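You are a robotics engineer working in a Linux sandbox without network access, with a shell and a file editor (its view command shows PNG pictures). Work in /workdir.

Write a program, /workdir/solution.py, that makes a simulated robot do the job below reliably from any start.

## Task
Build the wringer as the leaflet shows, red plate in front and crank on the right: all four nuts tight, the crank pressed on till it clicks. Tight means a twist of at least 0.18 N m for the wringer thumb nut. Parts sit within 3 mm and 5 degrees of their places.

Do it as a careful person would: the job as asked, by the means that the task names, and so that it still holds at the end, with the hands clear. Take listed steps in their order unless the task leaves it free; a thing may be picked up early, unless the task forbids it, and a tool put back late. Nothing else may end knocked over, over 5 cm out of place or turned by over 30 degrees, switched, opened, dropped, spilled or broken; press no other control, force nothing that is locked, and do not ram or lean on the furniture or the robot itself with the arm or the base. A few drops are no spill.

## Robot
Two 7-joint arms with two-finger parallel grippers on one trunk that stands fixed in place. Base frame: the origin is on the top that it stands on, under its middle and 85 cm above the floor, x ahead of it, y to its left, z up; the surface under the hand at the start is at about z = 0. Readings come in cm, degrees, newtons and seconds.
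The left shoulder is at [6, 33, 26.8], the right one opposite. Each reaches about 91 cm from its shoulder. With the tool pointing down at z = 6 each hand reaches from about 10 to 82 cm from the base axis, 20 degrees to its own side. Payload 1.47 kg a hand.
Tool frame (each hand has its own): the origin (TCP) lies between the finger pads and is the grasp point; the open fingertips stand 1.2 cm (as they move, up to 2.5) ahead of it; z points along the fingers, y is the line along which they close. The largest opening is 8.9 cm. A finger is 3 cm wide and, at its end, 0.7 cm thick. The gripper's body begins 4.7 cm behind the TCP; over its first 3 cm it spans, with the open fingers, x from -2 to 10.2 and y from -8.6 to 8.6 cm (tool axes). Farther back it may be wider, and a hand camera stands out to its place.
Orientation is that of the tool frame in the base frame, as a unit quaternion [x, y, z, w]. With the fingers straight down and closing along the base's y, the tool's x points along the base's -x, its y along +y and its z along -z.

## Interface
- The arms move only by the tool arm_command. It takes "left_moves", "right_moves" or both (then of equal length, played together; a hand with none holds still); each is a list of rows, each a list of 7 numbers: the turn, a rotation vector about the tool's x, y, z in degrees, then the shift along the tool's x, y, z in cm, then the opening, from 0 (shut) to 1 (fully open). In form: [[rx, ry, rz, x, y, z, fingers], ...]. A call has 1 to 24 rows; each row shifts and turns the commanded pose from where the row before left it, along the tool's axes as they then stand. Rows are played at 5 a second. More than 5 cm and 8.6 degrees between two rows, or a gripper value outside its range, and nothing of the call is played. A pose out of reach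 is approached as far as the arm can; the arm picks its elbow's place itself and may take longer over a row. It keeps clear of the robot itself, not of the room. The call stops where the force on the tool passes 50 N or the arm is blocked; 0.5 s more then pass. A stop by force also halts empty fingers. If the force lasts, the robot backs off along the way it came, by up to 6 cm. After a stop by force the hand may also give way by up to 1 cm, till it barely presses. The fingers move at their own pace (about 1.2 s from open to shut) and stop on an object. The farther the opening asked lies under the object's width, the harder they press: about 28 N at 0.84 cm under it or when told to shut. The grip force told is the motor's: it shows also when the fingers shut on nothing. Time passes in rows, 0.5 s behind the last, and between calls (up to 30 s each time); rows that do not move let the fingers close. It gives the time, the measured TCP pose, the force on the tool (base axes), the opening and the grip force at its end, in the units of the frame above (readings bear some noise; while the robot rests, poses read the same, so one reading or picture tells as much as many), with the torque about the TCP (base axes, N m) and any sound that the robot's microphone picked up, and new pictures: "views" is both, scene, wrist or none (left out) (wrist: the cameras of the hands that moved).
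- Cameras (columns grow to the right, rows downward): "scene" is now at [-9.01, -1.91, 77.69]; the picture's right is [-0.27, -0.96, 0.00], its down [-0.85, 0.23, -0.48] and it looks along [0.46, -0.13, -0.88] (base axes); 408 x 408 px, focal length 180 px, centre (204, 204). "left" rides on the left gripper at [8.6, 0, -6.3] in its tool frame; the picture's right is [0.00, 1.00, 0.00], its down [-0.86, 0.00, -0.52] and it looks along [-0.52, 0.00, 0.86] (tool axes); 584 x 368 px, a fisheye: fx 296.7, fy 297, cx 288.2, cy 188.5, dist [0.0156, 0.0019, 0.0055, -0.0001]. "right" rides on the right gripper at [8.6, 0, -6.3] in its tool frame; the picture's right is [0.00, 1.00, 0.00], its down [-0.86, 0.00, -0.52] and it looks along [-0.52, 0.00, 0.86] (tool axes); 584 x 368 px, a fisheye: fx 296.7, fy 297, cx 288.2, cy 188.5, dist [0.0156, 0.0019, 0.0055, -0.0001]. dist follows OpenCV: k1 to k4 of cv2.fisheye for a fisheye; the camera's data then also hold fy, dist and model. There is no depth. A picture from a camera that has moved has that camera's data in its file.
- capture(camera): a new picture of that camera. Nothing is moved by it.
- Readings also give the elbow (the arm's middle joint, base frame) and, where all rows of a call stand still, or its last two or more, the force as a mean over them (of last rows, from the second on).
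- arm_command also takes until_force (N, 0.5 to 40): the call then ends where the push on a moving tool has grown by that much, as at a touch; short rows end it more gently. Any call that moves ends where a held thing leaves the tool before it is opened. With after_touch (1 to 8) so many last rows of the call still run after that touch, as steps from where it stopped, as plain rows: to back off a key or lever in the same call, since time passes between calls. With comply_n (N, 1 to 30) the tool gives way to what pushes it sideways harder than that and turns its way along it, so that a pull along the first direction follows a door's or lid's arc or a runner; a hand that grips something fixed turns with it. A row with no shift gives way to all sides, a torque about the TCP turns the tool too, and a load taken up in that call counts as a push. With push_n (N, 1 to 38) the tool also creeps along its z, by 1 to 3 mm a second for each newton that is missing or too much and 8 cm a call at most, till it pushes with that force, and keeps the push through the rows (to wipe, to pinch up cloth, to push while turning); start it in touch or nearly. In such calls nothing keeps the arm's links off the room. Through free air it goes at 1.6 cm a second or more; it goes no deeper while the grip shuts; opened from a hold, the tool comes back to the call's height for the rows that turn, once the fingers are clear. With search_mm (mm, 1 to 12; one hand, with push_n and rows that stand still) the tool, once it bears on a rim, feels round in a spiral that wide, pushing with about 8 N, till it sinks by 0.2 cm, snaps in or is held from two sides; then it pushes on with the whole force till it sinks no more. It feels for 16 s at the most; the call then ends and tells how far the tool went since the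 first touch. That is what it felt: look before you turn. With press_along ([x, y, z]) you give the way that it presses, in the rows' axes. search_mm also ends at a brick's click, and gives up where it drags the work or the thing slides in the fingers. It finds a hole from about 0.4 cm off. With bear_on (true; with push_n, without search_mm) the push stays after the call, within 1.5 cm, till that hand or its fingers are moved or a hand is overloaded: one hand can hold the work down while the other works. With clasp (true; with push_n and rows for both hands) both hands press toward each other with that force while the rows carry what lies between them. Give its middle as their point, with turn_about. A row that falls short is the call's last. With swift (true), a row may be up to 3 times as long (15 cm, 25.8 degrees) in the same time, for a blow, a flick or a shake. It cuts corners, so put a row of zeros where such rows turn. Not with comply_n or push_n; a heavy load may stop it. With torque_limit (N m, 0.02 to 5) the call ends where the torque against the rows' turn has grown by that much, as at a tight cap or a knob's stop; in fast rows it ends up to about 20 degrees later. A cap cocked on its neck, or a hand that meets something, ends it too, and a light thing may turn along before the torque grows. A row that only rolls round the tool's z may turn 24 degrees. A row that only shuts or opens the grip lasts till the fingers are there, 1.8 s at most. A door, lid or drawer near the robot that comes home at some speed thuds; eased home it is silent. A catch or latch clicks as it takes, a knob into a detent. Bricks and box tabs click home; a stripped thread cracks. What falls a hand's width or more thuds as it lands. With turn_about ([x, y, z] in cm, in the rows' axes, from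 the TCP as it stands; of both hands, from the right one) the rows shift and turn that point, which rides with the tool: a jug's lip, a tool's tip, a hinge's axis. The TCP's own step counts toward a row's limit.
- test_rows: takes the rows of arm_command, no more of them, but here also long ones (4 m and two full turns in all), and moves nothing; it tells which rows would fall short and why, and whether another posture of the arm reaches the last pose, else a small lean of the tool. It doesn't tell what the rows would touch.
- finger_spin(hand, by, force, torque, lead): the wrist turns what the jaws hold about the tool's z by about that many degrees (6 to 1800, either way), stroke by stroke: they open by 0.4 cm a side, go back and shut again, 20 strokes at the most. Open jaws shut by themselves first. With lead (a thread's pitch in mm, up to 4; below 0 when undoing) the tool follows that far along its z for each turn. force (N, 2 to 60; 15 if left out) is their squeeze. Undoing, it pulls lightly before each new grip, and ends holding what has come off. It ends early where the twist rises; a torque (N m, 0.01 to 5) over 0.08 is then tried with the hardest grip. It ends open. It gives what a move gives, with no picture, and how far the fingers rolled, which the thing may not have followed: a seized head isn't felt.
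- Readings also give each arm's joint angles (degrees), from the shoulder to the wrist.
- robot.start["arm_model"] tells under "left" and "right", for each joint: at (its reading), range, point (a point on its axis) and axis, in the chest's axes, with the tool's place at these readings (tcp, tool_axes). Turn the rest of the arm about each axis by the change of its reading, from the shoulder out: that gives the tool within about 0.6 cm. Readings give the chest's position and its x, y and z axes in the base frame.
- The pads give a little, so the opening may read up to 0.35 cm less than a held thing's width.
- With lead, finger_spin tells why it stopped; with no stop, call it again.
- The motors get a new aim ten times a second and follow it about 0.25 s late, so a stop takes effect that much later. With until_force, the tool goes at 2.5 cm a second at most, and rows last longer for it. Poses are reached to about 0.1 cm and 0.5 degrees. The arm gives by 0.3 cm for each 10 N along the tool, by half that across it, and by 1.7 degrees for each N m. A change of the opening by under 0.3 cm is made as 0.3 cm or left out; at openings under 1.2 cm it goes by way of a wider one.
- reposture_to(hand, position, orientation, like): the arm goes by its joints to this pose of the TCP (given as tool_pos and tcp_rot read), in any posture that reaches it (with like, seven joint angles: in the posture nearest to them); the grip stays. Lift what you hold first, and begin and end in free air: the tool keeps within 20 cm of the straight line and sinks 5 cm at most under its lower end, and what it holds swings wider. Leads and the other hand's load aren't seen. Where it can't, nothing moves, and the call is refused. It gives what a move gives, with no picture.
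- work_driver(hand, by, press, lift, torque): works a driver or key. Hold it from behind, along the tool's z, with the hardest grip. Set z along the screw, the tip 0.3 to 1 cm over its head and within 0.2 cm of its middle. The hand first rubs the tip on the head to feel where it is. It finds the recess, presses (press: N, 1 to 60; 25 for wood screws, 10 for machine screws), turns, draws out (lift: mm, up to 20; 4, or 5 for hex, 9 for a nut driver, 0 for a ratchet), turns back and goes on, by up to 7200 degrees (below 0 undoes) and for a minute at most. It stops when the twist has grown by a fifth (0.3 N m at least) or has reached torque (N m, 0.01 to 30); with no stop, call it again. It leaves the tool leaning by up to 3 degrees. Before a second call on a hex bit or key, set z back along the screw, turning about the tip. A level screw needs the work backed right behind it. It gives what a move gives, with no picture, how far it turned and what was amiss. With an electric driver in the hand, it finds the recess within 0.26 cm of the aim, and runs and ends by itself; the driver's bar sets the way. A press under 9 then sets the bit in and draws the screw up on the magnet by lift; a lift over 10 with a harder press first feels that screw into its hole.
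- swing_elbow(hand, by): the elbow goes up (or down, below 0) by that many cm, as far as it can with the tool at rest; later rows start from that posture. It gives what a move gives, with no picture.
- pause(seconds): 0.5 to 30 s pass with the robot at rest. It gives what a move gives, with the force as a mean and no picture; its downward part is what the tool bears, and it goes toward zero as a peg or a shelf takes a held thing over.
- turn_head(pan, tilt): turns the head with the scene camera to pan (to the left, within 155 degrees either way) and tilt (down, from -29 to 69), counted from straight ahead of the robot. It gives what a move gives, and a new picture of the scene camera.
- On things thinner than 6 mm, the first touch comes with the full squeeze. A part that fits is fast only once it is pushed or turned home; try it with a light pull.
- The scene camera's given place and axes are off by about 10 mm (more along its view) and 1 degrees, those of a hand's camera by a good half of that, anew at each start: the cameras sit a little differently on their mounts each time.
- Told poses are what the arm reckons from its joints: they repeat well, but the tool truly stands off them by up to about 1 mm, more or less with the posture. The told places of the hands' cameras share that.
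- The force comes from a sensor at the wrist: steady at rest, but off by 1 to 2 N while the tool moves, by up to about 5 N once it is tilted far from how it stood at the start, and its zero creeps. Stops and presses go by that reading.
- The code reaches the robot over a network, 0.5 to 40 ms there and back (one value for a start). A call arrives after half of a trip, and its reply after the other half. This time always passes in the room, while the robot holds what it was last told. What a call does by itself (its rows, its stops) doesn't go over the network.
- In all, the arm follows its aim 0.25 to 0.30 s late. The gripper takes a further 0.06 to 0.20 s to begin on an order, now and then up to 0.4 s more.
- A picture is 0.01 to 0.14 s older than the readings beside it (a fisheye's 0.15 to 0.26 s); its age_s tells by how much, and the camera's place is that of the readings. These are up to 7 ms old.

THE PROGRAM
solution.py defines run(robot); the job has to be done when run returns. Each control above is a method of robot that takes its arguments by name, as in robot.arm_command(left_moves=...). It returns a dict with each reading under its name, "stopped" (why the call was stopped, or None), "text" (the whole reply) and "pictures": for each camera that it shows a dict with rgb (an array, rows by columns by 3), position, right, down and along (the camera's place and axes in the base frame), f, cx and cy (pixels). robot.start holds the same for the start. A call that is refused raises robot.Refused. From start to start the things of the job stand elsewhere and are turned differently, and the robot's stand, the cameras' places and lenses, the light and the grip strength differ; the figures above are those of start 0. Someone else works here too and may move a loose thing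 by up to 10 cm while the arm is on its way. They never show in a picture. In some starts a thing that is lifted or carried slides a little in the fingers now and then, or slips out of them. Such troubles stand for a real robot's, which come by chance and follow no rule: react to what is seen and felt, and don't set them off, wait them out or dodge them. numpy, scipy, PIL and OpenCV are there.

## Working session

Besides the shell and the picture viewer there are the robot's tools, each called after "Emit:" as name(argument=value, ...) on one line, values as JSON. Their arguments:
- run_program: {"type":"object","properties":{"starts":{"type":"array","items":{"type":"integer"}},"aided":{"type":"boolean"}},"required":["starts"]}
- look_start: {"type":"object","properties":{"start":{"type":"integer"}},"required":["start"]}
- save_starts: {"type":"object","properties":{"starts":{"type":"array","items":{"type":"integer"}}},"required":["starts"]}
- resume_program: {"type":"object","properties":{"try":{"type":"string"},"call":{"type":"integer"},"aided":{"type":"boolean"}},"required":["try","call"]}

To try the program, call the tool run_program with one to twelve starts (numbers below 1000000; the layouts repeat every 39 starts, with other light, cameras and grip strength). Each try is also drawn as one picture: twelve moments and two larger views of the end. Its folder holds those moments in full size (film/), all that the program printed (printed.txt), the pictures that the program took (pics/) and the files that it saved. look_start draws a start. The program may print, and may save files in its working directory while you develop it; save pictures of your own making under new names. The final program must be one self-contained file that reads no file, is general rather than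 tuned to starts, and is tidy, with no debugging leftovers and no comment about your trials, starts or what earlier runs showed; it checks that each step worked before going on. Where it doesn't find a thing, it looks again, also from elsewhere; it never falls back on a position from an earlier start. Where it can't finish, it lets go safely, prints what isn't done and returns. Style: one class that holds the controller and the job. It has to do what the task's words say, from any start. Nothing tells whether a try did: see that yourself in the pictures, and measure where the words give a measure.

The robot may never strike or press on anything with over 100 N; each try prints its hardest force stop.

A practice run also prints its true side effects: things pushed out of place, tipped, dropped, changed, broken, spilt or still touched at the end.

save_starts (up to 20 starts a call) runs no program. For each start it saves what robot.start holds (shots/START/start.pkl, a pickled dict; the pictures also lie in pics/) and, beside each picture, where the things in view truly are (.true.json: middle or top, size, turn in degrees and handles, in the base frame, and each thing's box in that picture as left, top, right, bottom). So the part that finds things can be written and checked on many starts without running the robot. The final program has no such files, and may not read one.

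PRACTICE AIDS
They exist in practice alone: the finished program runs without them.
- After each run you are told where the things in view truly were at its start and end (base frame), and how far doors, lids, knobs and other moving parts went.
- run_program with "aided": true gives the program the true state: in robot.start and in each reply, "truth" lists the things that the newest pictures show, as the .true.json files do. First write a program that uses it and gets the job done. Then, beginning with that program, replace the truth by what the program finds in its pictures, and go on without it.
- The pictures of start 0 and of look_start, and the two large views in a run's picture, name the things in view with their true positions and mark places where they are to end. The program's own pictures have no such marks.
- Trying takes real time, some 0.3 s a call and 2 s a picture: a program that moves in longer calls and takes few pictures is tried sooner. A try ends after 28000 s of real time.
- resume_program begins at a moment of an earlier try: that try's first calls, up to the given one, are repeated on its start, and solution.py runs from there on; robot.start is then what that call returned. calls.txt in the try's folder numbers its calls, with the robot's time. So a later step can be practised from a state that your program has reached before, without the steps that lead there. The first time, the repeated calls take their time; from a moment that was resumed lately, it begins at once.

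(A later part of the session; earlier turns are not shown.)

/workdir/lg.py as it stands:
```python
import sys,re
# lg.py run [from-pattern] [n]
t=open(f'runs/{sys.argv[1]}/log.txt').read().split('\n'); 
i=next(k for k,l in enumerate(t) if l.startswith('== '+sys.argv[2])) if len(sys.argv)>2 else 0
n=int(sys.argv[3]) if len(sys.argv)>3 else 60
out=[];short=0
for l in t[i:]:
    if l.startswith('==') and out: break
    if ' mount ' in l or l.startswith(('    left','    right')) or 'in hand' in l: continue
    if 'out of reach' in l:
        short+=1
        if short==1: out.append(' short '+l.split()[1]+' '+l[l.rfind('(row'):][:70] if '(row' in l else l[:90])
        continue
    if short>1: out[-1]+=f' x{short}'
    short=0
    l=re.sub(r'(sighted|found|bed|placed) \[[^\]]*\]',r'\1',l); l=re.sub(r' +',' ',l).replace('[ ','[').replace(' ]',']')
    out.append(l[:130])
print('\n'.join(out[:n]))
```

Emit:
run_program(starts=[52,53,54,55,56,57,58,59,60,61,62,63])

```text
start 52: the program ran to its end; ended at 2761 s after 989 calls; force stops 1, the hardest at 50 N; side effects: none; picture: runs/021_start52/film.png
truly, at the start (base frame, cm): wringer bed middle [31.8, -8.9, 7.8], turned -89.0 degrees; bearing block middle [49.0, 30.7, 2.4], turned 0.0 degrees; blue spring middle [26.0, 41.4, 1.1], turned 29.0 degrees; bearing block middle [43.5, 30.7, 2.4], turned 0.0 degrees; blue spring middle [31.5, 33.2, 1.5], turned -90.0 degrees; pressure plate middle [37.7, 30.7, 0.9], turned 0.0 degrees; black roller middle [36.5, 12.5, 2.5], turned -90.0 degrees; bearing block middle [49.0, -52.7, 2.4], turned 0.0 degrees; blue spring middle [31.5, -50.0, 1.5], turned -90.0 degrees; bearing block middle [43.5, -52.7, 2.4], turned 0.0 degrees; blue spring middle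 [31.5, -55.2, 1.5], turned -90.0 degrees; pressure plate middle [37.7, -52.7, 0.9], turned 0.0 degrees; cream roller middle [37.2, -34.5, 2.5], turned -90.0 degrees; white drip pan middle [43.0, -42.7, 1.0], turned 0.0 degrees; wringer bridge middle [36.5, 20.7, 1.6], turned 0.0 degrees; wringer thumb nut middle [25.0, 27.7, 1.1], turned -90.0 degrees
truly, at the end (base frame, cm): wringer bed middle [31.8, -8.9, 7.8], turned -89.0 degrees; bearing block middle [34.0, 7.7, 1.8], turned 90.0 degrees; blue spring middle [28.9, 2.5, 11.0], turned 87.0 degrees; bearing block middle [31.5, 2.6, 4.1], turned 90.0 degrees; blue spring middle [34.1, 2.6, 11.6], turned -2.0 degrees; pressure plate middle [31.5, 2.6, 9.6], turned 91.0 degrees; black roller middle [31.7, -8.9, 5.4], turned -179.0 degrees; bearing block middle [32.1, -20.5, 7.9], turned 92.0 degrees; blue spring middle [29.5, -20.5, 12.0], turned -134.0 degrees; bearing block middle [32.1, -20.4, 4.1], turned -89.0 degrees; blue spring middle [34.6, -20.4, 12.0], turned -162.0 degrees; pressure plate middle [32.1, -20.5, 10.4], turned 92.0 degrees; cream roller middle [32.5, -10.3, 9.1], turned 177.0 degrees; white drip pan middle [31.8, -8.9, 2.7], turned -89.0 degrees; wringer bridge middle [31.7, -9.0, 14.1], turned 91.0 degrees; wringer thumb nut middle [34.1, 2.6, 14.3], turned -85.0 degrees
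built 17 real 4384 ['bla4', 'blo2', 'pla3', 'spr3', 'nut12!'] ['Not finished: the nut could not be put in place. Still to be fitted: n']

start 53: the program ran to its end; ended at 3226 s after 1198 calls; force stops 0; side effects: wr drip was dropped, not set down; wr block10 was dropped, not set down; wr crank was dropped, not set down; wr roller1 was dropped, not set down; picture: runs/021_start53/film.png
truly, at the start (base frame, cm): wringer bed middle [32.0, -8.5, 7.8], turned -90.0 degrees; bearing block middle [49.0, 30.7, 2.4], turned 0.0 degrees; blue spring middle [31.5, 28.0, 1.5], turned -90.0 degrees; bearing block middle [43.5, 30.7, 2.4], turned 0.0 degrees; blue spring middle [33.3, 41.1, 1.1], turned 56.0 degrees; pressure plate middle [37.7, 30.7, 0.9], turned 0.0 degrees; black roller middle [36.5, 12.5, 2.5], turned -90.0 degrees; bearing block middle [47.8, -51.6, 2.4], turned 3.0 degrees; blue spring middle [30.2, -49.6, 1.5], turned -87.0 degrees; bearing block middle [42.3, -51.8, 2.4], turned 3.0 degrees; blue spring middle [30.4, -54.8, 1.5], turned -87.0 degrees; pressure plate middle [36.5, -52.1, 0.9], turned 3.0 degrees; cream roller middle [35.3, -33.9, 2.5], turned -87.0 degrees; white drip pan middle [41.4, -41.8, 1.0], turned 3.0 degrees; wringer bridge middle [36.5, 20.7, 1.6], turned 0.0 degrees; wringer thumb nut middle [25.0, 27.7, 1.1], turned -90.0 degrees
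truly, at the end (base frame, cm): wringer bed middle [32.0, -8.5, 7.8], turned -90.0 degrees; bearing block middle [32.1, 3.1, 7.9], turned 90.0 degrees; blue spring middle [29.4, 3.1, 12.0], turned -22.0 degrees; bearing block middle [32.0, 3.0, 4.0], turned 90.0 degrees; blue spring middle [34.5, 3.0, 12.0], turned 114.0 degrees; pressure plate middle [32.0, 3.0, 10.4], turned 90.0 degrees; black roller middle [32.0, -8.6, 5.4], turned 0.0 degrees; bearing block middle [32.0, -20.0, 7.9], turned -89.0 degrees; blue spring middle [29.4, -19.9, 12.0], turned -133.0 degrees; bearing block middle [31.9, -20.0, 4.0], turned -90.0 degrees; blue spring middle [34.6, -20.0, 12.0], turned -133.0 degrees; pressure plate middle [31.9, -19.9, 10.4], turned -90.0 degrees; cream roller middle [32.0, -9.7, 9.3], turned 0.0 degrees; white drip pan middle [32.1, -8.4, 2.7], turned 90.0 degrees; wringer bridge middle [32.1, -8.5, 14.3], turned 90.0 degrees; wringer thumb nut middle [29.4, 3.0, 14.6], turned -52.0 degrees
built 19 real 5547 ['pan3', 'blo3', 'cre3', 'spr4', 'nut4', 'cra4'] []

start 54: the program ran to its end; ended at 1766 s after 851 calls; force stops 0; side effects: none; picture: runs/021_start54/film.png
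truly, at the start (base frame, cm): wringer bed middle [30.9, -12.7, 7.8], turned -92.0 degrees; bearing block middle [49.0, 25.7, 2.4], turned 0.0 degrees; blue spring middle [31.5, 23.0, 1.5], turned -90.0 degrees; bearing block middle [43.5, 25.7, 2.4], turned 0.0 degrees; blue spring middle [31.5, 28.2, 1.5], turned -90.0 degrees; pressure plate middle [37.7, 25.7, 0.9], turned 0.0 degrees; black roller middle [36.5, 7.5, 2.5], turned -90.0 degrees; bearing block middle [49.0, -57.7, 2.4], turned 0.0 degrees; blue spring middle [31.5, -55.0, 1.5], turned -90.0 degrees; bearing block middle [43.5, -57.7, 2.4], turned 0.0 degrees; blue spring middle [31.5, -60.2, 1.5], turned -90.0 degrees; pressure plate middle [37.7, -57.7, 0.9], turned 0.0 degrees; cream roller middle [37.2, -39.5, 2.5], turned -90.0 degrees; white drip pan middle [43.0, -47.7, 1.0], turned 0.0 degrees; wringer bridge middle [36.5, 15.7, 1.6], turned 0.0 degrees; wringer thumb nut middle [23.3, 23.1, 1.1], turned 78.0 degrees
truly, at the end (base frame, cm): wringer bed middle [30.9, -12.7, 7.8], turned -92.0 degrees; bearing block middle [25.9, 12.8, 2.2], turned 153.0 degrees; blue spring middle [28.7, -1.2, 11.2], turned 112.0 degrees; bearing block middle [31.3, -1.2, 4.1], turned 89.0 degrees; blue spring middle [31.5, 28.2, 1.5], turned -90.0 degrees; pressure plate middle [31.3, -1.3, 9.9], turned -92.0 degrees; black roller middle [30.9, -12.8, 5.4], turned -2.0 degrees; bearing block middle [30.6, -24.3, 8.0], turned -92.0 degrees; blue spring middle [31.5, -55.0, 1.5], turned -90.0 degrees; bearing block middle [30.5, -24.2, 4.1], turned -93.0 degrees; blue spring middle [28.0, -24.2, 12.0], turned -13.0 degrees; pressure plate middle [30.7, -24.2, 10.4], turned -92.0 degrees; cream roller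 middle [31.4, -14.1, 9.2], turned 176.0 degrees; white drip pan middle [30.9, -12.7, 2.7], turned 88.0 degrees; wringer bridge middle [36.5, 15.7, 1.6], turned 0.0 degrees; wringer thumb nut middle [23.3, 23.1, 1.1], turned 78.0 degrees
built 10 real 2431 ['pan3', 'blo2', 'pla5', 'spr4'] ['Not finished: the spring could not be put in place. Still to be fitted']

start 55: the program ran to its end; ended at 5635 s after 2045 calls; force stops 0; side effects: wr roller1 was dropped, not set down; wr crank was dropped, not set down; wr block11 was dropped, not set down; wr block01 was dropped, not set down; wr drip was dropped, not set down; picture: runs/021_start55/film.png
truly, at the start (base frame, cm): wringer bed middle [32.0, -13.5, 7.8], turned -90.0 degrees; bearing block middle [49.0, 25.7, 2.4], turned 0.0 degrees; blue spring middle [31.5, 23.0, 1.5], turned -90.0 degrees; bearing block middle [43.5, 25.7, 2.4], turned 0.0 degrees; blue spring middle [24.3, 35.5, 1.1], turned 104.0 degrees; pressure plate middle [37.7, 25.7, 0.9], turned 0.0 degrees; black roller middle [36.5, 7.5, 2.5], turned -90.0 degrees; bearing block middle [49.0, -57.7, 2.4], turned 0.0 degrees; blue spring middle [31.5, -55.0, 1.5], turned -90.0 degrees; bearing block middle [43.5, -57.7, 2.4], turned 0.0 degrees; blue spring middle [31.5, -60.2, 1.5], turned -90.0 degrees; pressure plate middle [37.7, -57.7, 0.9], turned 0.0 degrees; cream roller middle [37.2, -39.5, 2.5], turned -90.0 degrees; white drip pan middle [43.0, -47.7, 1.0], turned 0.0 degrees; wringer bridge middle [36.5, 15.7, 1.6], turned 0.0 degrees; wringer thumb nut middle [25.0, 22.7, 1.1], turned -90.0 degrees
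truly, at the end (base frame, cm): wringer bed middle [32.0, -13.5, 7.8], turned -90.0 degrees; bearing block middle [32.1, -1.9, 7.9], turned 90.0 degrees; bearing block middle [32.0, -2.0, 4.0], turned 89.0 degrees; blue spring middle [29.4, -2.0, 12.0], turned 179.0 degrees; pressure plate middle [32.0, -2.1, 10.4], turned 90.0 degrees; black roller middle [32.0, -13.5, 5.4], turned 0.0 degrees; bearing block middle [31.9, -25.0, 7.9], turned -90.0 degrees; blue spring middle [34.6, -25.1, 12.0], turned -135.0 degrees; bearing block middle [31.9, -25.0, 4.0], turned -90.0 degrees; blue spring middle [29.4, -25.0, 12.0], turned -136.0 degrees; pressure plate middle [32.0, -25.0, 10.4], turned 91.0 degrees; cream roller middle [31.9, -15.0, 9.3], turned 180.0 degrees; white drip pan middle [31.9, -13.4, 2.7], turned -91.0 degrees; wringer bridge middle [32.1, -13.6, 14.3], turned -90.0 degrees; wringer thumb nut middle [29.4, -2.0, 14.6], turned -52.0 degrees; wringer thumb nut middle [34.6, -25.0, 14.6], turned -36.0 degrees
built 18 real 8331 ['pan3', 'blo3', 'blo3', 'cre4', 'nut3', 'nut4', 'cra12!'] ['Not finished: the crank could not be put in place. Still to be fitted:']

start 56: the program ran to its end; ended at 3201 s after 1235 calls; force stops 0; side effects: wr roller1 was dropped, not set down; wr block11 was dropped, not set down; wr plate0 was dropped, not set down; wr block10 was dropped, not set down; picture: runs/021_start56/film.png
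truly, at the start (base frame, cm): wringer bed middle [30.5, -18.4, 7.8], turned -93.0 degrees; bearing block middle [49.0, 20.7, 2.4], turned 0.0 degrees; blue spring middle [31.5, 18.0, 1.5], turned -90.0 degrees; bearing block middle [43.5, 20.7, 2.4], turned 0.0 degrees; blue spring middle [31.5, 23.2, 1.5], turned -90.0 degrees; pressure plate middle [37.7, 20.7, 0.9], turned 0.0 degrees; black roller middle [36.5, 2.5, 2.5], turned -90.0 degrees; bearing block middle [49.0, -62.7, 2.4], turned 0.0 degrees; blue spring middle [31.5, -60.0, 1.5], turned -90.0 degrees; bearing block middle [43.5, -62.7, 2.4], turned 0.0 degrees; blue spring middle [31.5, -65.2, 1.5], turned -90.0 degrees; pressure plate middle [37.7, -62.7, 0.9], turned 0.0 degrees; cream roller middle [37.3, -44.5, 2.5], turned -90.0 degrees; white drip pan middle [43.0, -52.7, 1.0], turned 0.0 degrees; wringer bridge middle [36.5, 10.7, 1.6], turned 0.0 degrees; wringer thumb nut middle [25.0, 17.7, 1.1], turned -90.0 degrees
truly, at the end (base frame, cm): wringer bed middle [30.5, -18.4, 7.8], turned -93.0 degrees; bearing block middle [31.1, -7.0, 8.0], turned 87.0 degrees; blue spring middle [31.5, 18.0, 1.5], turned -90.0 degrees; bearing block middle [31.1, -6.9, 4.1], turned 87.0 degrees; blue spring middle [31.5, 23.2, 1.5], turned -90.0 degrees; pressure plate middle [30.6, -2.5, 1.0], turned 90.0 degrees; black roller middle [30.5, -18.5, 5.4], turned -3.0 degrees; bearing block middle [29.8, -30.0, 4.1], turned -93.0 degrees; blue spring middle [31.5, -60.0, 1.5], turned -90.0 degrees; bearing block middle [29.9, -30.0, 8.0], turned 87.0 degrees; blue spring middle [31.5, -65.2, 1.5], turned -90.0 degrees; pressure plate middle [37.7, -62.7, 0.9], turned 0.0 degrees; cream roller middle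 [30.5, -19.8, 9.3], turned 177.0 degrees; white drip pan middle [30.5, -18.3, 2.7], turned -94.0 degrees; wringer bridge middle [36.5, 10.7, 1.6], turned 0.0 degrees; wringer thumb nut middle [25.0, 17.7, 1.1], turned -90.0 degrees
built 7 real 3923 ['blo7', 'blo3', 'blo5', 'cre3', 'pla12!'] ['Not finished: the plate could not be put in place. Still to be fitted:']

start 57: the program ran to its end; ended at 2754 s after 1115 calls; force stops 0; side effects: none; picture: runs/021_start57/film.png
truly, at the start (base frame, cm): wringer bed middle [30.7, -13.8, 7.8], turned -100.0 degrees; bearing block middle [49.0, 25.7, 2.4], turned 0.0 degrees; blue spring middle [31.5, 23.0, 1.5], turned -90.0 degrees; bearing block middle [43.5, 25.7, 2.4], turned 0.0 degrees; blue spring middle [31.5, 28.2, 1.5], turned -90.0 degrees; pressure plate middle [37.7, 25.7, 0.9], turned 0.0 degrees; black roller middle [36.5, 7.5, 2.5], turned -90.0 degrees; bearing block middle [49.0, -57.7, 2.4], turned 0.0 degrees; blue spring middle [31.5, -55.0, 1.5], turned -90.0 degrees; bearing block middle [43.5, -57.7, 2.4], turned 0.0 degrees; blue spring middle [31.5, -60.2, 1.5], turned -90.0 degrees; pressure plate middle [37.7, -57.7, 0.9], turned 0.0 degrees; cream roller middle [37.2, -39.5, 2.5], turned -90.0 degrees; white drip pan middle [43.0, -47.7, 1.0], turned 0.0 degrees; wringer bridge middle [36.5, 15.7, 1.6], turned 0.0 degrees; wringer thumb nut middle [25.0, 22.7, 1.1], turned -90.0 degrees
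truly, at the end (base frame, cm): wringer bed middle [30.7, -13.8, 7.8], turned -100.0 degrees; bearing block middle [32.6, -2.4, 8.0], turned 80.0 degrees; blue spring middle [30.1, -2.0, 12.2], turned 13.0 degrees; bearing block middle [32.6, -2.5, 4.1], turned 80.0 degrees; blue spring middle [35.2, -2.9, 12.2], turned 14.0 degrees; pressure plate middle [32.7, -2.5, 10.5], turned 81.0 degrees; black roller middle [30.6, -13.7, 5.4], turned -10.0 degrees; bearing block middle [28.7, -25.2, 7.9], turned -100.0 degrees; blue spring middle [31.3, -25.5, 12.0], turned -146.0 degrees; bearing block middle [28.7, -25.1, 4.1], turned -99.0 degrees; blue spring middle [26.3, -24.7, 12.0], turned -146.0 degrees; pressure plate middle [28.8, -25.2, 10.4], turned -100.0 degrees; cream roller middle [30.5, -15.1, 9.3], turned 170.0 degrees; white drip pan middle [30.7, -13.7, 2.7], turned -100.0 degrees; wringer bridge middle [30.7, -13.8, 14.4], turned 80.0 degrees; wringer thumb nut middle [30.6, 1.2, 0.7], turned -93.0 degrees
built 15 real 3927 ['blo3', 'cre11', 'spr3', 'nut12!'] ['Not finished: the nut could not be put in place. Still to be fitted: n']

start 58: the program ran to its end; ended at 2507 s after 916 calls; force stops 0; side effects: none; picture: runs/021_start58/film.png
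truly, at the start (base frame, cm): wringer bed middle [31.9, -13.7, 7.8], turned -96.0 degrees; bearing block middle [49.0, 25.7, 2.4], turned 0.0 degrees; blue spring middle [30.2, 36.0, 1.1], turned -17.0 degrees; bearing block middle [43.5, 25.7, 2.4], turned 0.0 degrees; blue spring middle [31.5, 28.2, 1.5], turned -90.0 degrees; pressure plate middle [37.7, 25.7, 0.9], turned 0.0 degrees; black roller middle [36.5, 7.5, 2.5], turned -90.0 degrees; bearing block middle [48.3, -56.5, 2.4], turned 1.0 degrees; blue spring middle [30.8, -54.1, 1.5], turned -89.0 degrees; bearing block middle [42.8, -56.6, 2.4], turned 1.0 degrees; blue spring middle [30.9, -59.3, 1.5], turned -89.0 degrees; pressure plate middle [37.0, -56.7, 0.9], turned 1.0 degrees; cream roller middle [36.3, -38.5, 2.5], turned -89.0 degrees; white drip pan middle [42.2, -46.6, 1.0], turned 1.0 degrees; wringer bridge middle [36.5, 15.7, 1.6], turned 0.0 degrees; wringer thumb nut middle [25.0, 22.7, 1.1], turned -90.0 degrees
truly, at the end (base frame, cm): wringer bed middle [31.9, -13.7, 7.8], turned -97.0 degrees; bearing block middle [33.2, -2.3, 7.9], turned 84.0 degrees; blue spring middle [30.7, -2.0, 12.0], turned 158.0 degrees; bearing block middle [33.2, -2.3, 4.0], turned 85.0 degrees; blue spring middle [35.7, -2.5, 12.0], turned 14.0 degrees; pressure plate middle [33.2, -2.3, 10.4], turned -97.0 degrees; black roller middle [31.9, -13.8, 5.4], turned -7.0 degrees; bearing block middle [30.6, -25.2, 7.9], turned -97.0 degrees; blue spring middle [28.0, -24.7, 12.0], turned -141.0 degrees; bearing block middle [30.5, -25.1, 4.0], turned -98.0 degrees; blue spring middle [33.2, -25.5, 12.0], turned -141.0 degrees; pressure plate middle [30.6, -25.1, 10.4], turned -97.0 degrees; cream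 roller middle [31.8, -15.0, 9.3], turned 173.0 degrees; white drip pan middle [31.9, -13.6, 2.7], turned -96.0 degrees; wringer bridge middle [31.9, -13.7, 14.3], turned 84.0 degrees; wringer thumb nut middle [30.6, -2.0, 14.6], turned -51.0 degrees
built 19 real 4354 ['blo4', 'pla3', 'spr5', 'cra2'] []

start 59: the program ran to its end; ended at 818 s after 344 calls; force stops 0; side effects: none; picture: runs/021_start59/film.png
truly, at the start (base frame, cm): wringer bed middle [32.0, -13.5, 7.8], turned -90.0 degrees; bearing block middle [49.0, 25.7, 2.4], turned 0.0 degrees; blue spring middle [31.5, 23.0, 1.5], turned -90.0 degrees; bearing block middle [43.5, 25.7, 2.4], turned 0.0 degrees; blue spring middle [33.5, 34.7, 1.1], turned -82.0 degrees; pressure plate middle [37.7, 25.7, 0.9], turned 0.0 degrees; black roller middle [36.5, 7.5, 2.5], turned -90.0 degrees; bearing block middle [49.0, -57.7, 2.4], turned 0.0 degrees; blue spring middle [31.5, -55.0, 1.5], turned -90.0 degrees; bearing block middle [43.5, -57.7, 2.4], turned 0.0 degrees; blue spring middle [31.5, -60.2, 1.5], turned -90.0 degrees; pressure plate middle [37.7, -57.7, 0.9], turned 0.0 degrees; cream roller middle [37.2, -39.5, 2.5], turned -90.0 degrees; white drip pan middle [43.0, -47.7, 1.0], turned 0.0 degrees; wringer bridge middle [36.5, 15.7, 1.6], turned 0.0 degrees; wringer thumb nut middle [23.4, 23.2, 1.1], turned 104.0 degrees
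truly, at the end (base frame, cm): wringer bed middle [32.0, -13.5, 7.8], turned -90.0 degrees; bearing block middle [49.0, 25.7, 2.4], turned 0.0 degrees; blue spring middle [31.5, 23.0, 1.5], turned -90.0 degrees; bearing block middle [43.5, 25.7, 2.4], turned 0.0 degrees; blue spring middle [33.5, 34.7, 1.1], turned -82.0 degrees; pressure plate middle [37.7, 25.7, 0.9], turned 0.0 degrees; black roller middle [36.5, 7.5, 2.5], turned -90.0 degrees; bearing block middle [49.0, -57.7, 2.4], turned 0.0 degrees; blue spring middle [31.5, -55.0, 1.5], turned -90.0 degrees; bearing block middle [43.5, -57.7, 2.4], turned 0.0 degrees; blue spring middle [31.5, -60.2, 1.5], turned -90.0 degrees; pressure plate middle [37.7, -57.7, 0.9], turned 0.0 degrees; cream roller middle [37.3, -39.4, 2.5], turned -90.0 degrees; white drip pan middle [42.8, -45.1, 1.0], turned -3.0 degrees; wringer bridge middle [36.5, 15.7, 1.6], turned 0.0 degrees; wringer thumb nut middle [23.4, 23.2, 1.1], turned 104.0 degrees
built 0 real 1315 ['pan12!'] ['Not finished: the pan could not be put in place. Still to be fitted: p']

start 60: the program ran to its end; ended at 4464 s after 1607 calls; force stops 0; side effects: none; picture: runs/021_start60/film.png
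truly, at the start (base frame, cm): wringer bed middle [32.3, -13.1, 7.8], turned -90.0 degrees; bearing block middle [49.0, 25.7, 2.4], turned 0.0 degrees; blue spring middle [31.5, 23.0, 1.5], turned -90.0 degrees; bearing block middle [43.5, 25.7, 2.4], turned 0.0 degrees; blue spring middle [31.5, 28.2, 1.5], turned -90.0 degrees; pressure plate middle [37.7, 25.7, 0.9], turned 0.0 degrees; black roller middle [36.5, 7.5, 2.5], turned -90.0 degrees; bearing block middle [49.0, -57.7, 2.4], turned 0.0 degrees; blue spring middle [31.5, -55.0, 1.5], turned -90.0 degrees; bearing block middle [43.5, -57.7, 2.4], turned 0.0 degrees; blue spring middle [31.5, -60.2, 1.5], turned -90.0 degrees; pressure plate middle [37.7, -57.7, 0.9], turned 0.0 degrees; cream roller middle [37.3, -39.5, 2.5], turned -90.0 degrees; white drip pan middle [43.0, -47.7, 1.0], turned 0.0 degrees; wringer bridge middle [36.5, 15.7, 1.6], turned 0.0 degrees; wringer thumb nut middle [25.0, 22.7, 1.1], turned -90.0 degrees
truly, at the end (base frame, cm): wringer bed middle [32.3, -11.8, 7.8], turned -90.0 degrees; bearing block middle [32.3, -0.3, 7.9], turned 90.0 degrees; blue spring middle [34.9, -0.2, 12.0], turned 21.0 degrees; bearing block middle [32.3, -0.3, 4.1], turned 89.0 degrees; blue spring middle [29.6, -0.3, 12.0], turned -22.0 degrees; pressure plate middle [32.3, -0.4, 10.4], turned 90.0 degrees; black roller middle [32.2, -12.0, 5.4], turned 180.0 degrees; bearing block middle [32.3, -23.3, 7.9], turned -90.0 degrees; blue spring middle [34.9, -23.3, 12.0], turned -97.0 degrees; bearing block middle [32.3, -23.3, 4.1], turned -90.0 degrees; blue spring middle [29.7, -23.4, 12.0], turned -135.0 degrees; pressure plate middle [32.4, -23.4, 10.4], turned -90.0 degrees; cream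 roller middle [32.2, -13.3, 9.3], turned -180.0 degrees; white drip pan middle [32.2, -11.9, 2.7], turned 90.0 degrees; wringer bridge middle [32.4, -11.8, 14.3], turned 90.0 degrees; wringer thumb nut middle [29.7, -0.3, 14.6], turned 24.0 degrees
built 18 real 7066 ['bla3', 'spr5', 'spr5', 'cra12!'] ['Not finished: the crank could not be put in place. Still to be fitted:']

start 61: the program ran to its end; ended at 765 s after 285 calls; force stops 0; side effects: none; picture: runs/021_start61/film.png
truly, at the start (base frame, cm): wringer bed middle [32.0, -13.5, 7.8], turned -90.0 degrees; bearing block middle [49.0, 25.7, 2.4], turned 0.0 degrees; blue spring middle [31.5, 23.0, 1.5], turned -90.0 degrees; bearing block middle [43.5, 25.7, 2.4], turned 0.0 degrees; blue spring middle [31.5, 28.2, 1.5], turned -90.0 degrees; pressure plate middle [37.7, 25.7, 0.9], turned 0.0 degrees; black roller middle [36.5, 7.5, 2.5], turned -90.0 degrees; bearing block middle [48.4, -56.7, 2.4], turned 2.0 degrees; blue spring middle [30.8, -54.7, 1.5], turned -88.0 degrees; bearing block middle [42.9, -56.9, 2.4], turned 2.0 degrees; blue spring middle [31.0, -59.9, 1.5], turned -88.0 degrees; pressure plate middle [37.1, -57.1, 0.9], turned 2.0 degrees; cream roller middle [36.0, -39.0, 2.5], turned -88.0 degrees; white drip pan middle [42.0, -46.9, 1.0], turned 2.0 degrees; wringer bridge middle [36.5, 15.7, 1.6], turned 0.0 degrees; wringer thumb nut middle [25.0, 22.7, 1.1], turned -90.0 degrees
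truly, at the end (base frame, cm): wringer bed middle [32.0, -13.5, 7.8], turned -90.0 degrees; bearing block middle [49.0, 25.7, 2.4], turned 0.0 degrees; blue spring middle [31.5, 23.0, 1.5], turned -90.0 degrees; bearing block middle [43.5, 25.7, 2.4], turned 0.0 degrees; blue spring middle [31.5, 28.2, 1.5], turned -90.0 degrees; pressure plate middle [37.7, 25.7, 0.9], turned 0.0 degrees; black roller middle [36.5, 7.5, 2.5], turned -90.0 degrees; bearing block middle [48.4, -56.7, 2.4], turned 2.0 degrees; blue spring middle [30.8, -54.7, 1.5], turned -88.0 degrees; bearing block middle [42.9, -56.9, 2.4], turned 2.0 degrees; blue spring middle [31.0, -59.9, 1.5], turned -88.0 degrees; pressure plate middle [37.1, -57.1, 0.9], turned 2.0 degrees; cream roller middle [36.1, -39.0, 2.5], turned -88.0 degrees; white drip pan middle [40.7, -43.8, 1.0], turned 2.0 degrees; wringer bridge middle [36.5, 15.7, 1.6], turned 0.0 degrees; wringer thumb nut middle [25.0, 22.7, 1.1], turned -90.0 degrees
built 0 real 1254 ['pan12!'] ['Not finished: the pan could not be put in place. Still to be fitted: p']

start 62: the program ran to its end; ended at 2182 s after 918 calls; force stops 1, the hardest at 50 N; side effects: none; picture: runs/021_start62/film.png
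truly, at the start (base frame, cm): wringer bed middle [32.0, -8.5, 7.8], turned -90.0 degrees; bearing block middle [49.0, 30.7, 2.4], turned 0.0 degrees; blue spring middle [31.5, 28.0, 1.5], turned -90.0 degrees; bearing block middle [43.5, 30.7, 2.4], turned 0.0 degrees; blue spring middle [31.5, 33.2, 1.5], turned -90.0 degrees; pressure plate middle [37.7, 30.7, 0.9], turned 0.0 degrees; black roller middle [36.5, 12.5, 2.5], turned -90.0 degrees; bearing block middle [49.0, -52.7, 2.4], turned 0.0 degrees; blue spring middle [31.5, -50.0, 1.5], turned -90.0 degrees; bearing block middle [43.5, -52.7, 2.4], turned 0.0 degrees; blue spring middle [31.5, -55.2, 1.5], turned -90.0 degrees; pressure plate middle [37.7, -52.7, 0.9], turned 0.0 degrees; cream roller middle [37.2, -34.5, 2.5], turned -90.0 degrees; white drip pan middle [43.0, -42.7, 1.0], turned 0.0 degrees; wringer bridge middle [36.5, 20.7, 1.6], turned 0.0 degrees; wringer thumb nut middle [25.0, 27.7, 1.1], turned -90.0 degrees
truly, at the end (base frame, cm): wringer bed middle [32.0, -8.5, 7.8], turned -90.0 degrees; bearing block middle [31.9, 3.0, 8.0], turned 91.0 degrees; blue spring middle [34.6, 3.1, 12.0], turned 47.0 degrees; bearing block middle [31.9, 3.0, 4.1], turned 90.0 degrees; blue spring middle [29.3, 3.0, 12.0], turned 0.0 degrees; pressure plate middle [32.0, 3.1, 10.4], turned 90.0 degrees; black roller middle [31.9, -8.5, 5.4], turned 180.0 degrees; bearing block middle [31.9, -19.9, 8.0], turned -90.0 degrees; blue spring middle [29.5, -20.0, 12.0], turned -134.0 degrees; bearing block middle [31.9, -20.0, 4.1], turned -90.0 degrees; blue spring middle [34.6, -19.9, 12.0], turned -135.0 degrees; pressure plate middle [32.0, -20.0, 10.4], turned -90.0 degrees; cream roller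 middle [32.0, -9.9, 9.3], turned -180.0 degrees; white drip pan middle [31.9, -8.5, 2.7], turned -90.0 degrees; wringer bridge middle [32.0, -8.5, 14.3], turned -90.0 degrees; wringer thumb nut middle [25.0, 27.7, 1.1], turned -90.0 degrees
built 14 real 3030 ['blo3', 'bla3', 'spr3', 'bri3', 'nut12!'] ['Not finished: the nut could not be put in place. Still to be fitted: n']

start 63: the program ran to its end; ended at 3532 s after 1243 calls; force stops 0; side effects: none; picture: runs/021_start63/film.png
truly, at the start (base frame, cm): wringer bed middle [30.0, -13.9, 7.8], turned -96.0 degrees; bearing block middle [49.0, 25.7, 2.4], turned 0.0 degrees; blue spring middle [31.5, 23.0, 1.5], turned -90.0 degrees; bearing block middle [43.5, 25.7, 2.4], turned 0.0 degrees; blue spring middle [25.1, 34.2, 1.1], turned -72.0 degrees; pressure plate middle [37.7, 25.7, 0.9], turned 0.0 degrees; black roller middle [36.5, 7.5, 2.5], turned -90.0 degrees; bearing block middle [48.8, -57.0, 2.4], turned 0.0 degrees; blue spring middle [31.3, -54.2, 1.5], turned -90.0 degrees; bearing block middle [43.3, -57.0, 2.4], turned 0.0 degrees; blue spring middle [31.3, -59.4, 1.5], turned -90.0 degrees; pressure plate middle [37.5, -56.9, 0.9], turned 0.0 degrees; cream roller middle [37.1, -38.8, 2.5], turned -90.0 degrees; white drip pan middle [42.8, -46.9, 1.0], turned 0.0 degrees; wringer bridge middle [36.5, 15.7, 1.6], turned 0.0 degrees; wringer thumb nut middle [23.7, 23.3, 1.1], turned 15.0 degrees
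truly, at the end (base frame, cm): wringer bed middle [30.0, -13.9, 7.8], turned -96.0 degrees; bearing block middle [31.2, -2.5, 7.9], turned 84.0 degrees; blue spring middle [33.8, -2.7, 12.0], turned 13.0 degrees; bearing block middle [31.1, -2.5, 4.0], turned 84.0 degrees; blue spring middle [28.6, -2.3, 12.0], turned 17.0 degrees; pressure plate middle [31.1, -2.4, 10.4], turned 84.0 degrees; black roller middle [30.0, -13.9, 5.4], turned -6.0 degrees; bearing block middle [28.7, -25.4, 7.9], turned -96.0 degrees; blue spring middle [26.1, -25.0, 12.0], turned -142.0 degrees; bearing block middle [28.7, -25.4, 4.0], turned -96.0 degrees; blue spring middle [31.4, -25.6, 12.0], turned -141.0 degrees; pressure plate middle [28.8, -25.3, 10.4], turned -96.0 degrees; cream roller middle [29.8, -15.1, 9.3], turned 174.0 degrees; white drip pan middle [29.9, -13.9, 2.7], turned -96.0 degrees; wringer bridge middle [29.9, -13.9, 14.3], turned 84.0 degrees; wringer thumb nut middle [33.8, -2.8, 14.6], turned 39.0 degrees
built 19 real 6353 ['blo3', 'nut8', 'nut8', 'cra2'] []
```

```bash
cd /workdir; python lg.py 021_start52 "4 block"; python lg.py 021_start54 "4 block"; python lg.py 021_start59 "0 pan" 30; python lg.py 021_start61 "0 pan" 22
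```

```text
== 4 block [0. 11.5 5.98] call 251 t 585.4 real 1008
 [251|v50] grip left True 7.6 0 [48.9 30.62 4.59] 179.73 179.95 1.0
 [257|v51] found e0.99 h1.00 t0.97 s1.00 [0.07 0.12 -0.]
 [266|v51] gripped left 7.6 [-0.08 -0.01 0.11] [0.4 0. -0.2]
 [text] 269 heard: thud
dropped block 16 17 [31.48 2.57 19.73] call 270
Trying again: test drop.
 [275|v54] bed e0.85 h0.00 t0.72 s0.57
 [275|v54] placed e0.52 h0.16 t0.51 s0.84
== 4 block [0. 11.5 5.98] call 216 t 480.9 real 888
 [216|v44] grip left True 7.6 0 [49.02 25.79 4.6] 180.23 179.95 1.0
 [220|v45] found e0.95 h1.00 t0.95 s1.00 [-0.05 -0.11 0.]
 [228|v45] gripped left 7.6 [0.03 -0.11 -0.03] [-0.2 0.2 0.5]
 [text] 231 heard: thud
dropped block 14 17 [32.5 1.15 19.95] call 232
Trying again: test drop.
 [237|v48] bed e0.88 h0.00 t0.55 s0.58
 [237|v48] placed e0.53 h0.27 t0.59 s0.83
== 0 pan [0. 0. 2.08] call 71 t 186.2 real 522
 [71|v22] grip right True 5.6 0 [44.1 -47.71 3.11] 180.34 179.93 0.3
 [74|v23] found e0.95 h0.00 t1.00 s1.00 [-0.14 0.05 -0.]
 [78|v23] gripped right 5.61 [-0. 0.02 0.] [0.2 -0.2 0.3]
dropped pan 7 18 [42.02 -40.32 21.27] call 84
Trying again: test drop.
 [105|v31] sighted e0.88 h0.00 t1.00 s1.00 459.73 [42.78 -45.14 1.36] 0.0
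 [105|v31] grip right True 5.6 0 [43.78 -45.19 2.97] 176.89 180.0 -1.0
 [108|v32] found e0.94 h0.00 t1.00 s1.00 [-0.07 -0. 0.14]
Trying again: the fingers did not get down to the pan.
 [127|v36] sighted e0.87 h0.00 t1.00 s1.00 448.92 [42.77 -45.13 1.35] 0.0
 [127|v36] grip right True 5.6 0 [41.77 -45.08 2.97] 356.88 180.0 -1.0
 [131|v37] found e0.89 h0.00 t1.00 s1.00 [0.08 0.01 0.14]
Trying again: the fingers did not get down to the pan.
 [148|v41] sighted e0.87 h0.00 t1.00 s1.00 442.09 [42.78 -45.12 1.4] 0.0
 [148|v41] grip right True 5.6 0 [43.78 -45.17 3.01] 176.85 180.0 -1.0
 [151|v42] found e0.93 h0.00 t1.00 s1.00 [-0.05 -0.03 0.09]
Trying again: the fingers did not get down to the pan.
 [170|v46] sighted e0.83 h0.00 t1.00 s0.99 395.38 [42.77 -45.1 1.36] 0.0
 [170|v46] grip right False 5.62 -28.0 [42.72 -45.1 2.98] 176.79 152.0 -1.0
 [173|v47] found e0.95 h0.00 t1.00 s0.65 [-0.02 -0.04 0.13]
Trying again: the fingers did not get down to the pan.
 [190|v51] sighted e0.87 h0.00 t1.00 s1.00 444.08 [42.79 -45.12 1.38] 0.0
 [190|v51] grip right True 5.6 0 [41.79 -45.06 2.99] 356.9 180.0 -1.0
 [194|v52] found e0.87 h0.00 t1.00 s1.00 [0.05 0.02 0.12]
Trying again: the fingers did not get down to the pan.
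 [213|v56] sighted e0.89 h0.00 t1.00 s1.00 461.05 [42.78 -45.12 1.37] 0.0
 [213|v56] grip right False 5.62 -28.0 [42.83 -45.12 2.98] 356.91 152.0 -1.0
 [217|v57] found e0.96 h0.00 t1.00 s0.65 [-0.01 -0.04 0.13]
Trying again: the fingers did not get down to the pan.
== 0 pan [0. 0. 2.08] call 70 t 184.3 real 554
 [70|v22] grip right True 5.6 0 [42.97 -46.95 3.12] 181.97 179.99 0.3
 [73|v23] found e0.94 h0.00 t1.00 s1.00 [0.01 0.03 -0.]
 [77|v23] gripped right 5.61 [0.02 -0.04 -0.04] [0.2 0.3 -0.3]
dropped pan 9 18 [40.99 -34.91 21.33] call 83
Trying again: test drop.
 [104|v31] sighted e0.85 h0.00 t0.98 s0.93 417.97 [40.64 -43.77 1.44] 0.0
 [104|v31] grip right True 5.6 0 [41.63 -43.74 3.06] 181.89 180.0 -1.0
 [107|v32] found e0.89 h0.00 t1.00 s1.00 [0.03 0.02 0.06]
Trying again: the right hand met something on its way.
 [120|v36] sighted e0.84 h0.00 t0.98 s0.93 414.38 [40.63 -43.78 1.46] 0.0
 [120|v36] grip right True 5.6 0 [39.64 -43.81 3.07] 1.95 180.0 -1.0
 [124|v37] found e0.83 h0.00 t0.99 s1.00 [-0.01 0.02 0.04]
Trying again: the right hand met something on its way.
 [137|v41] sighted e0.85 h0.00 t0.98 s0.93 389.43 [40.62 -43.78 1.47] 0.0
 [137|v41] grip right True 5.6 0 [41.62 -43.75 3.08] 181.93 180.0 -1.0
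 [140|v42] found e0.88 h0.00 t1.00 s1.00 [0.06 0.01 0.03]
Trying again: the right hand met something on its way.
 [153|v46] sighted e0.83 h0.00 t0.98 s0.93 401.14 [40.66 -43.78 1.48] 0.0
 [153|v46] grip right False 5.62 -28.0 [40.61 -43.79 3.09] 181.9 152.0 -1.0
 [156|v47] found e0.94 h0.00 t1.00 s0.64 [-0.01 -0.16 0.01]
Trying again: the right hand met something on its way.
```

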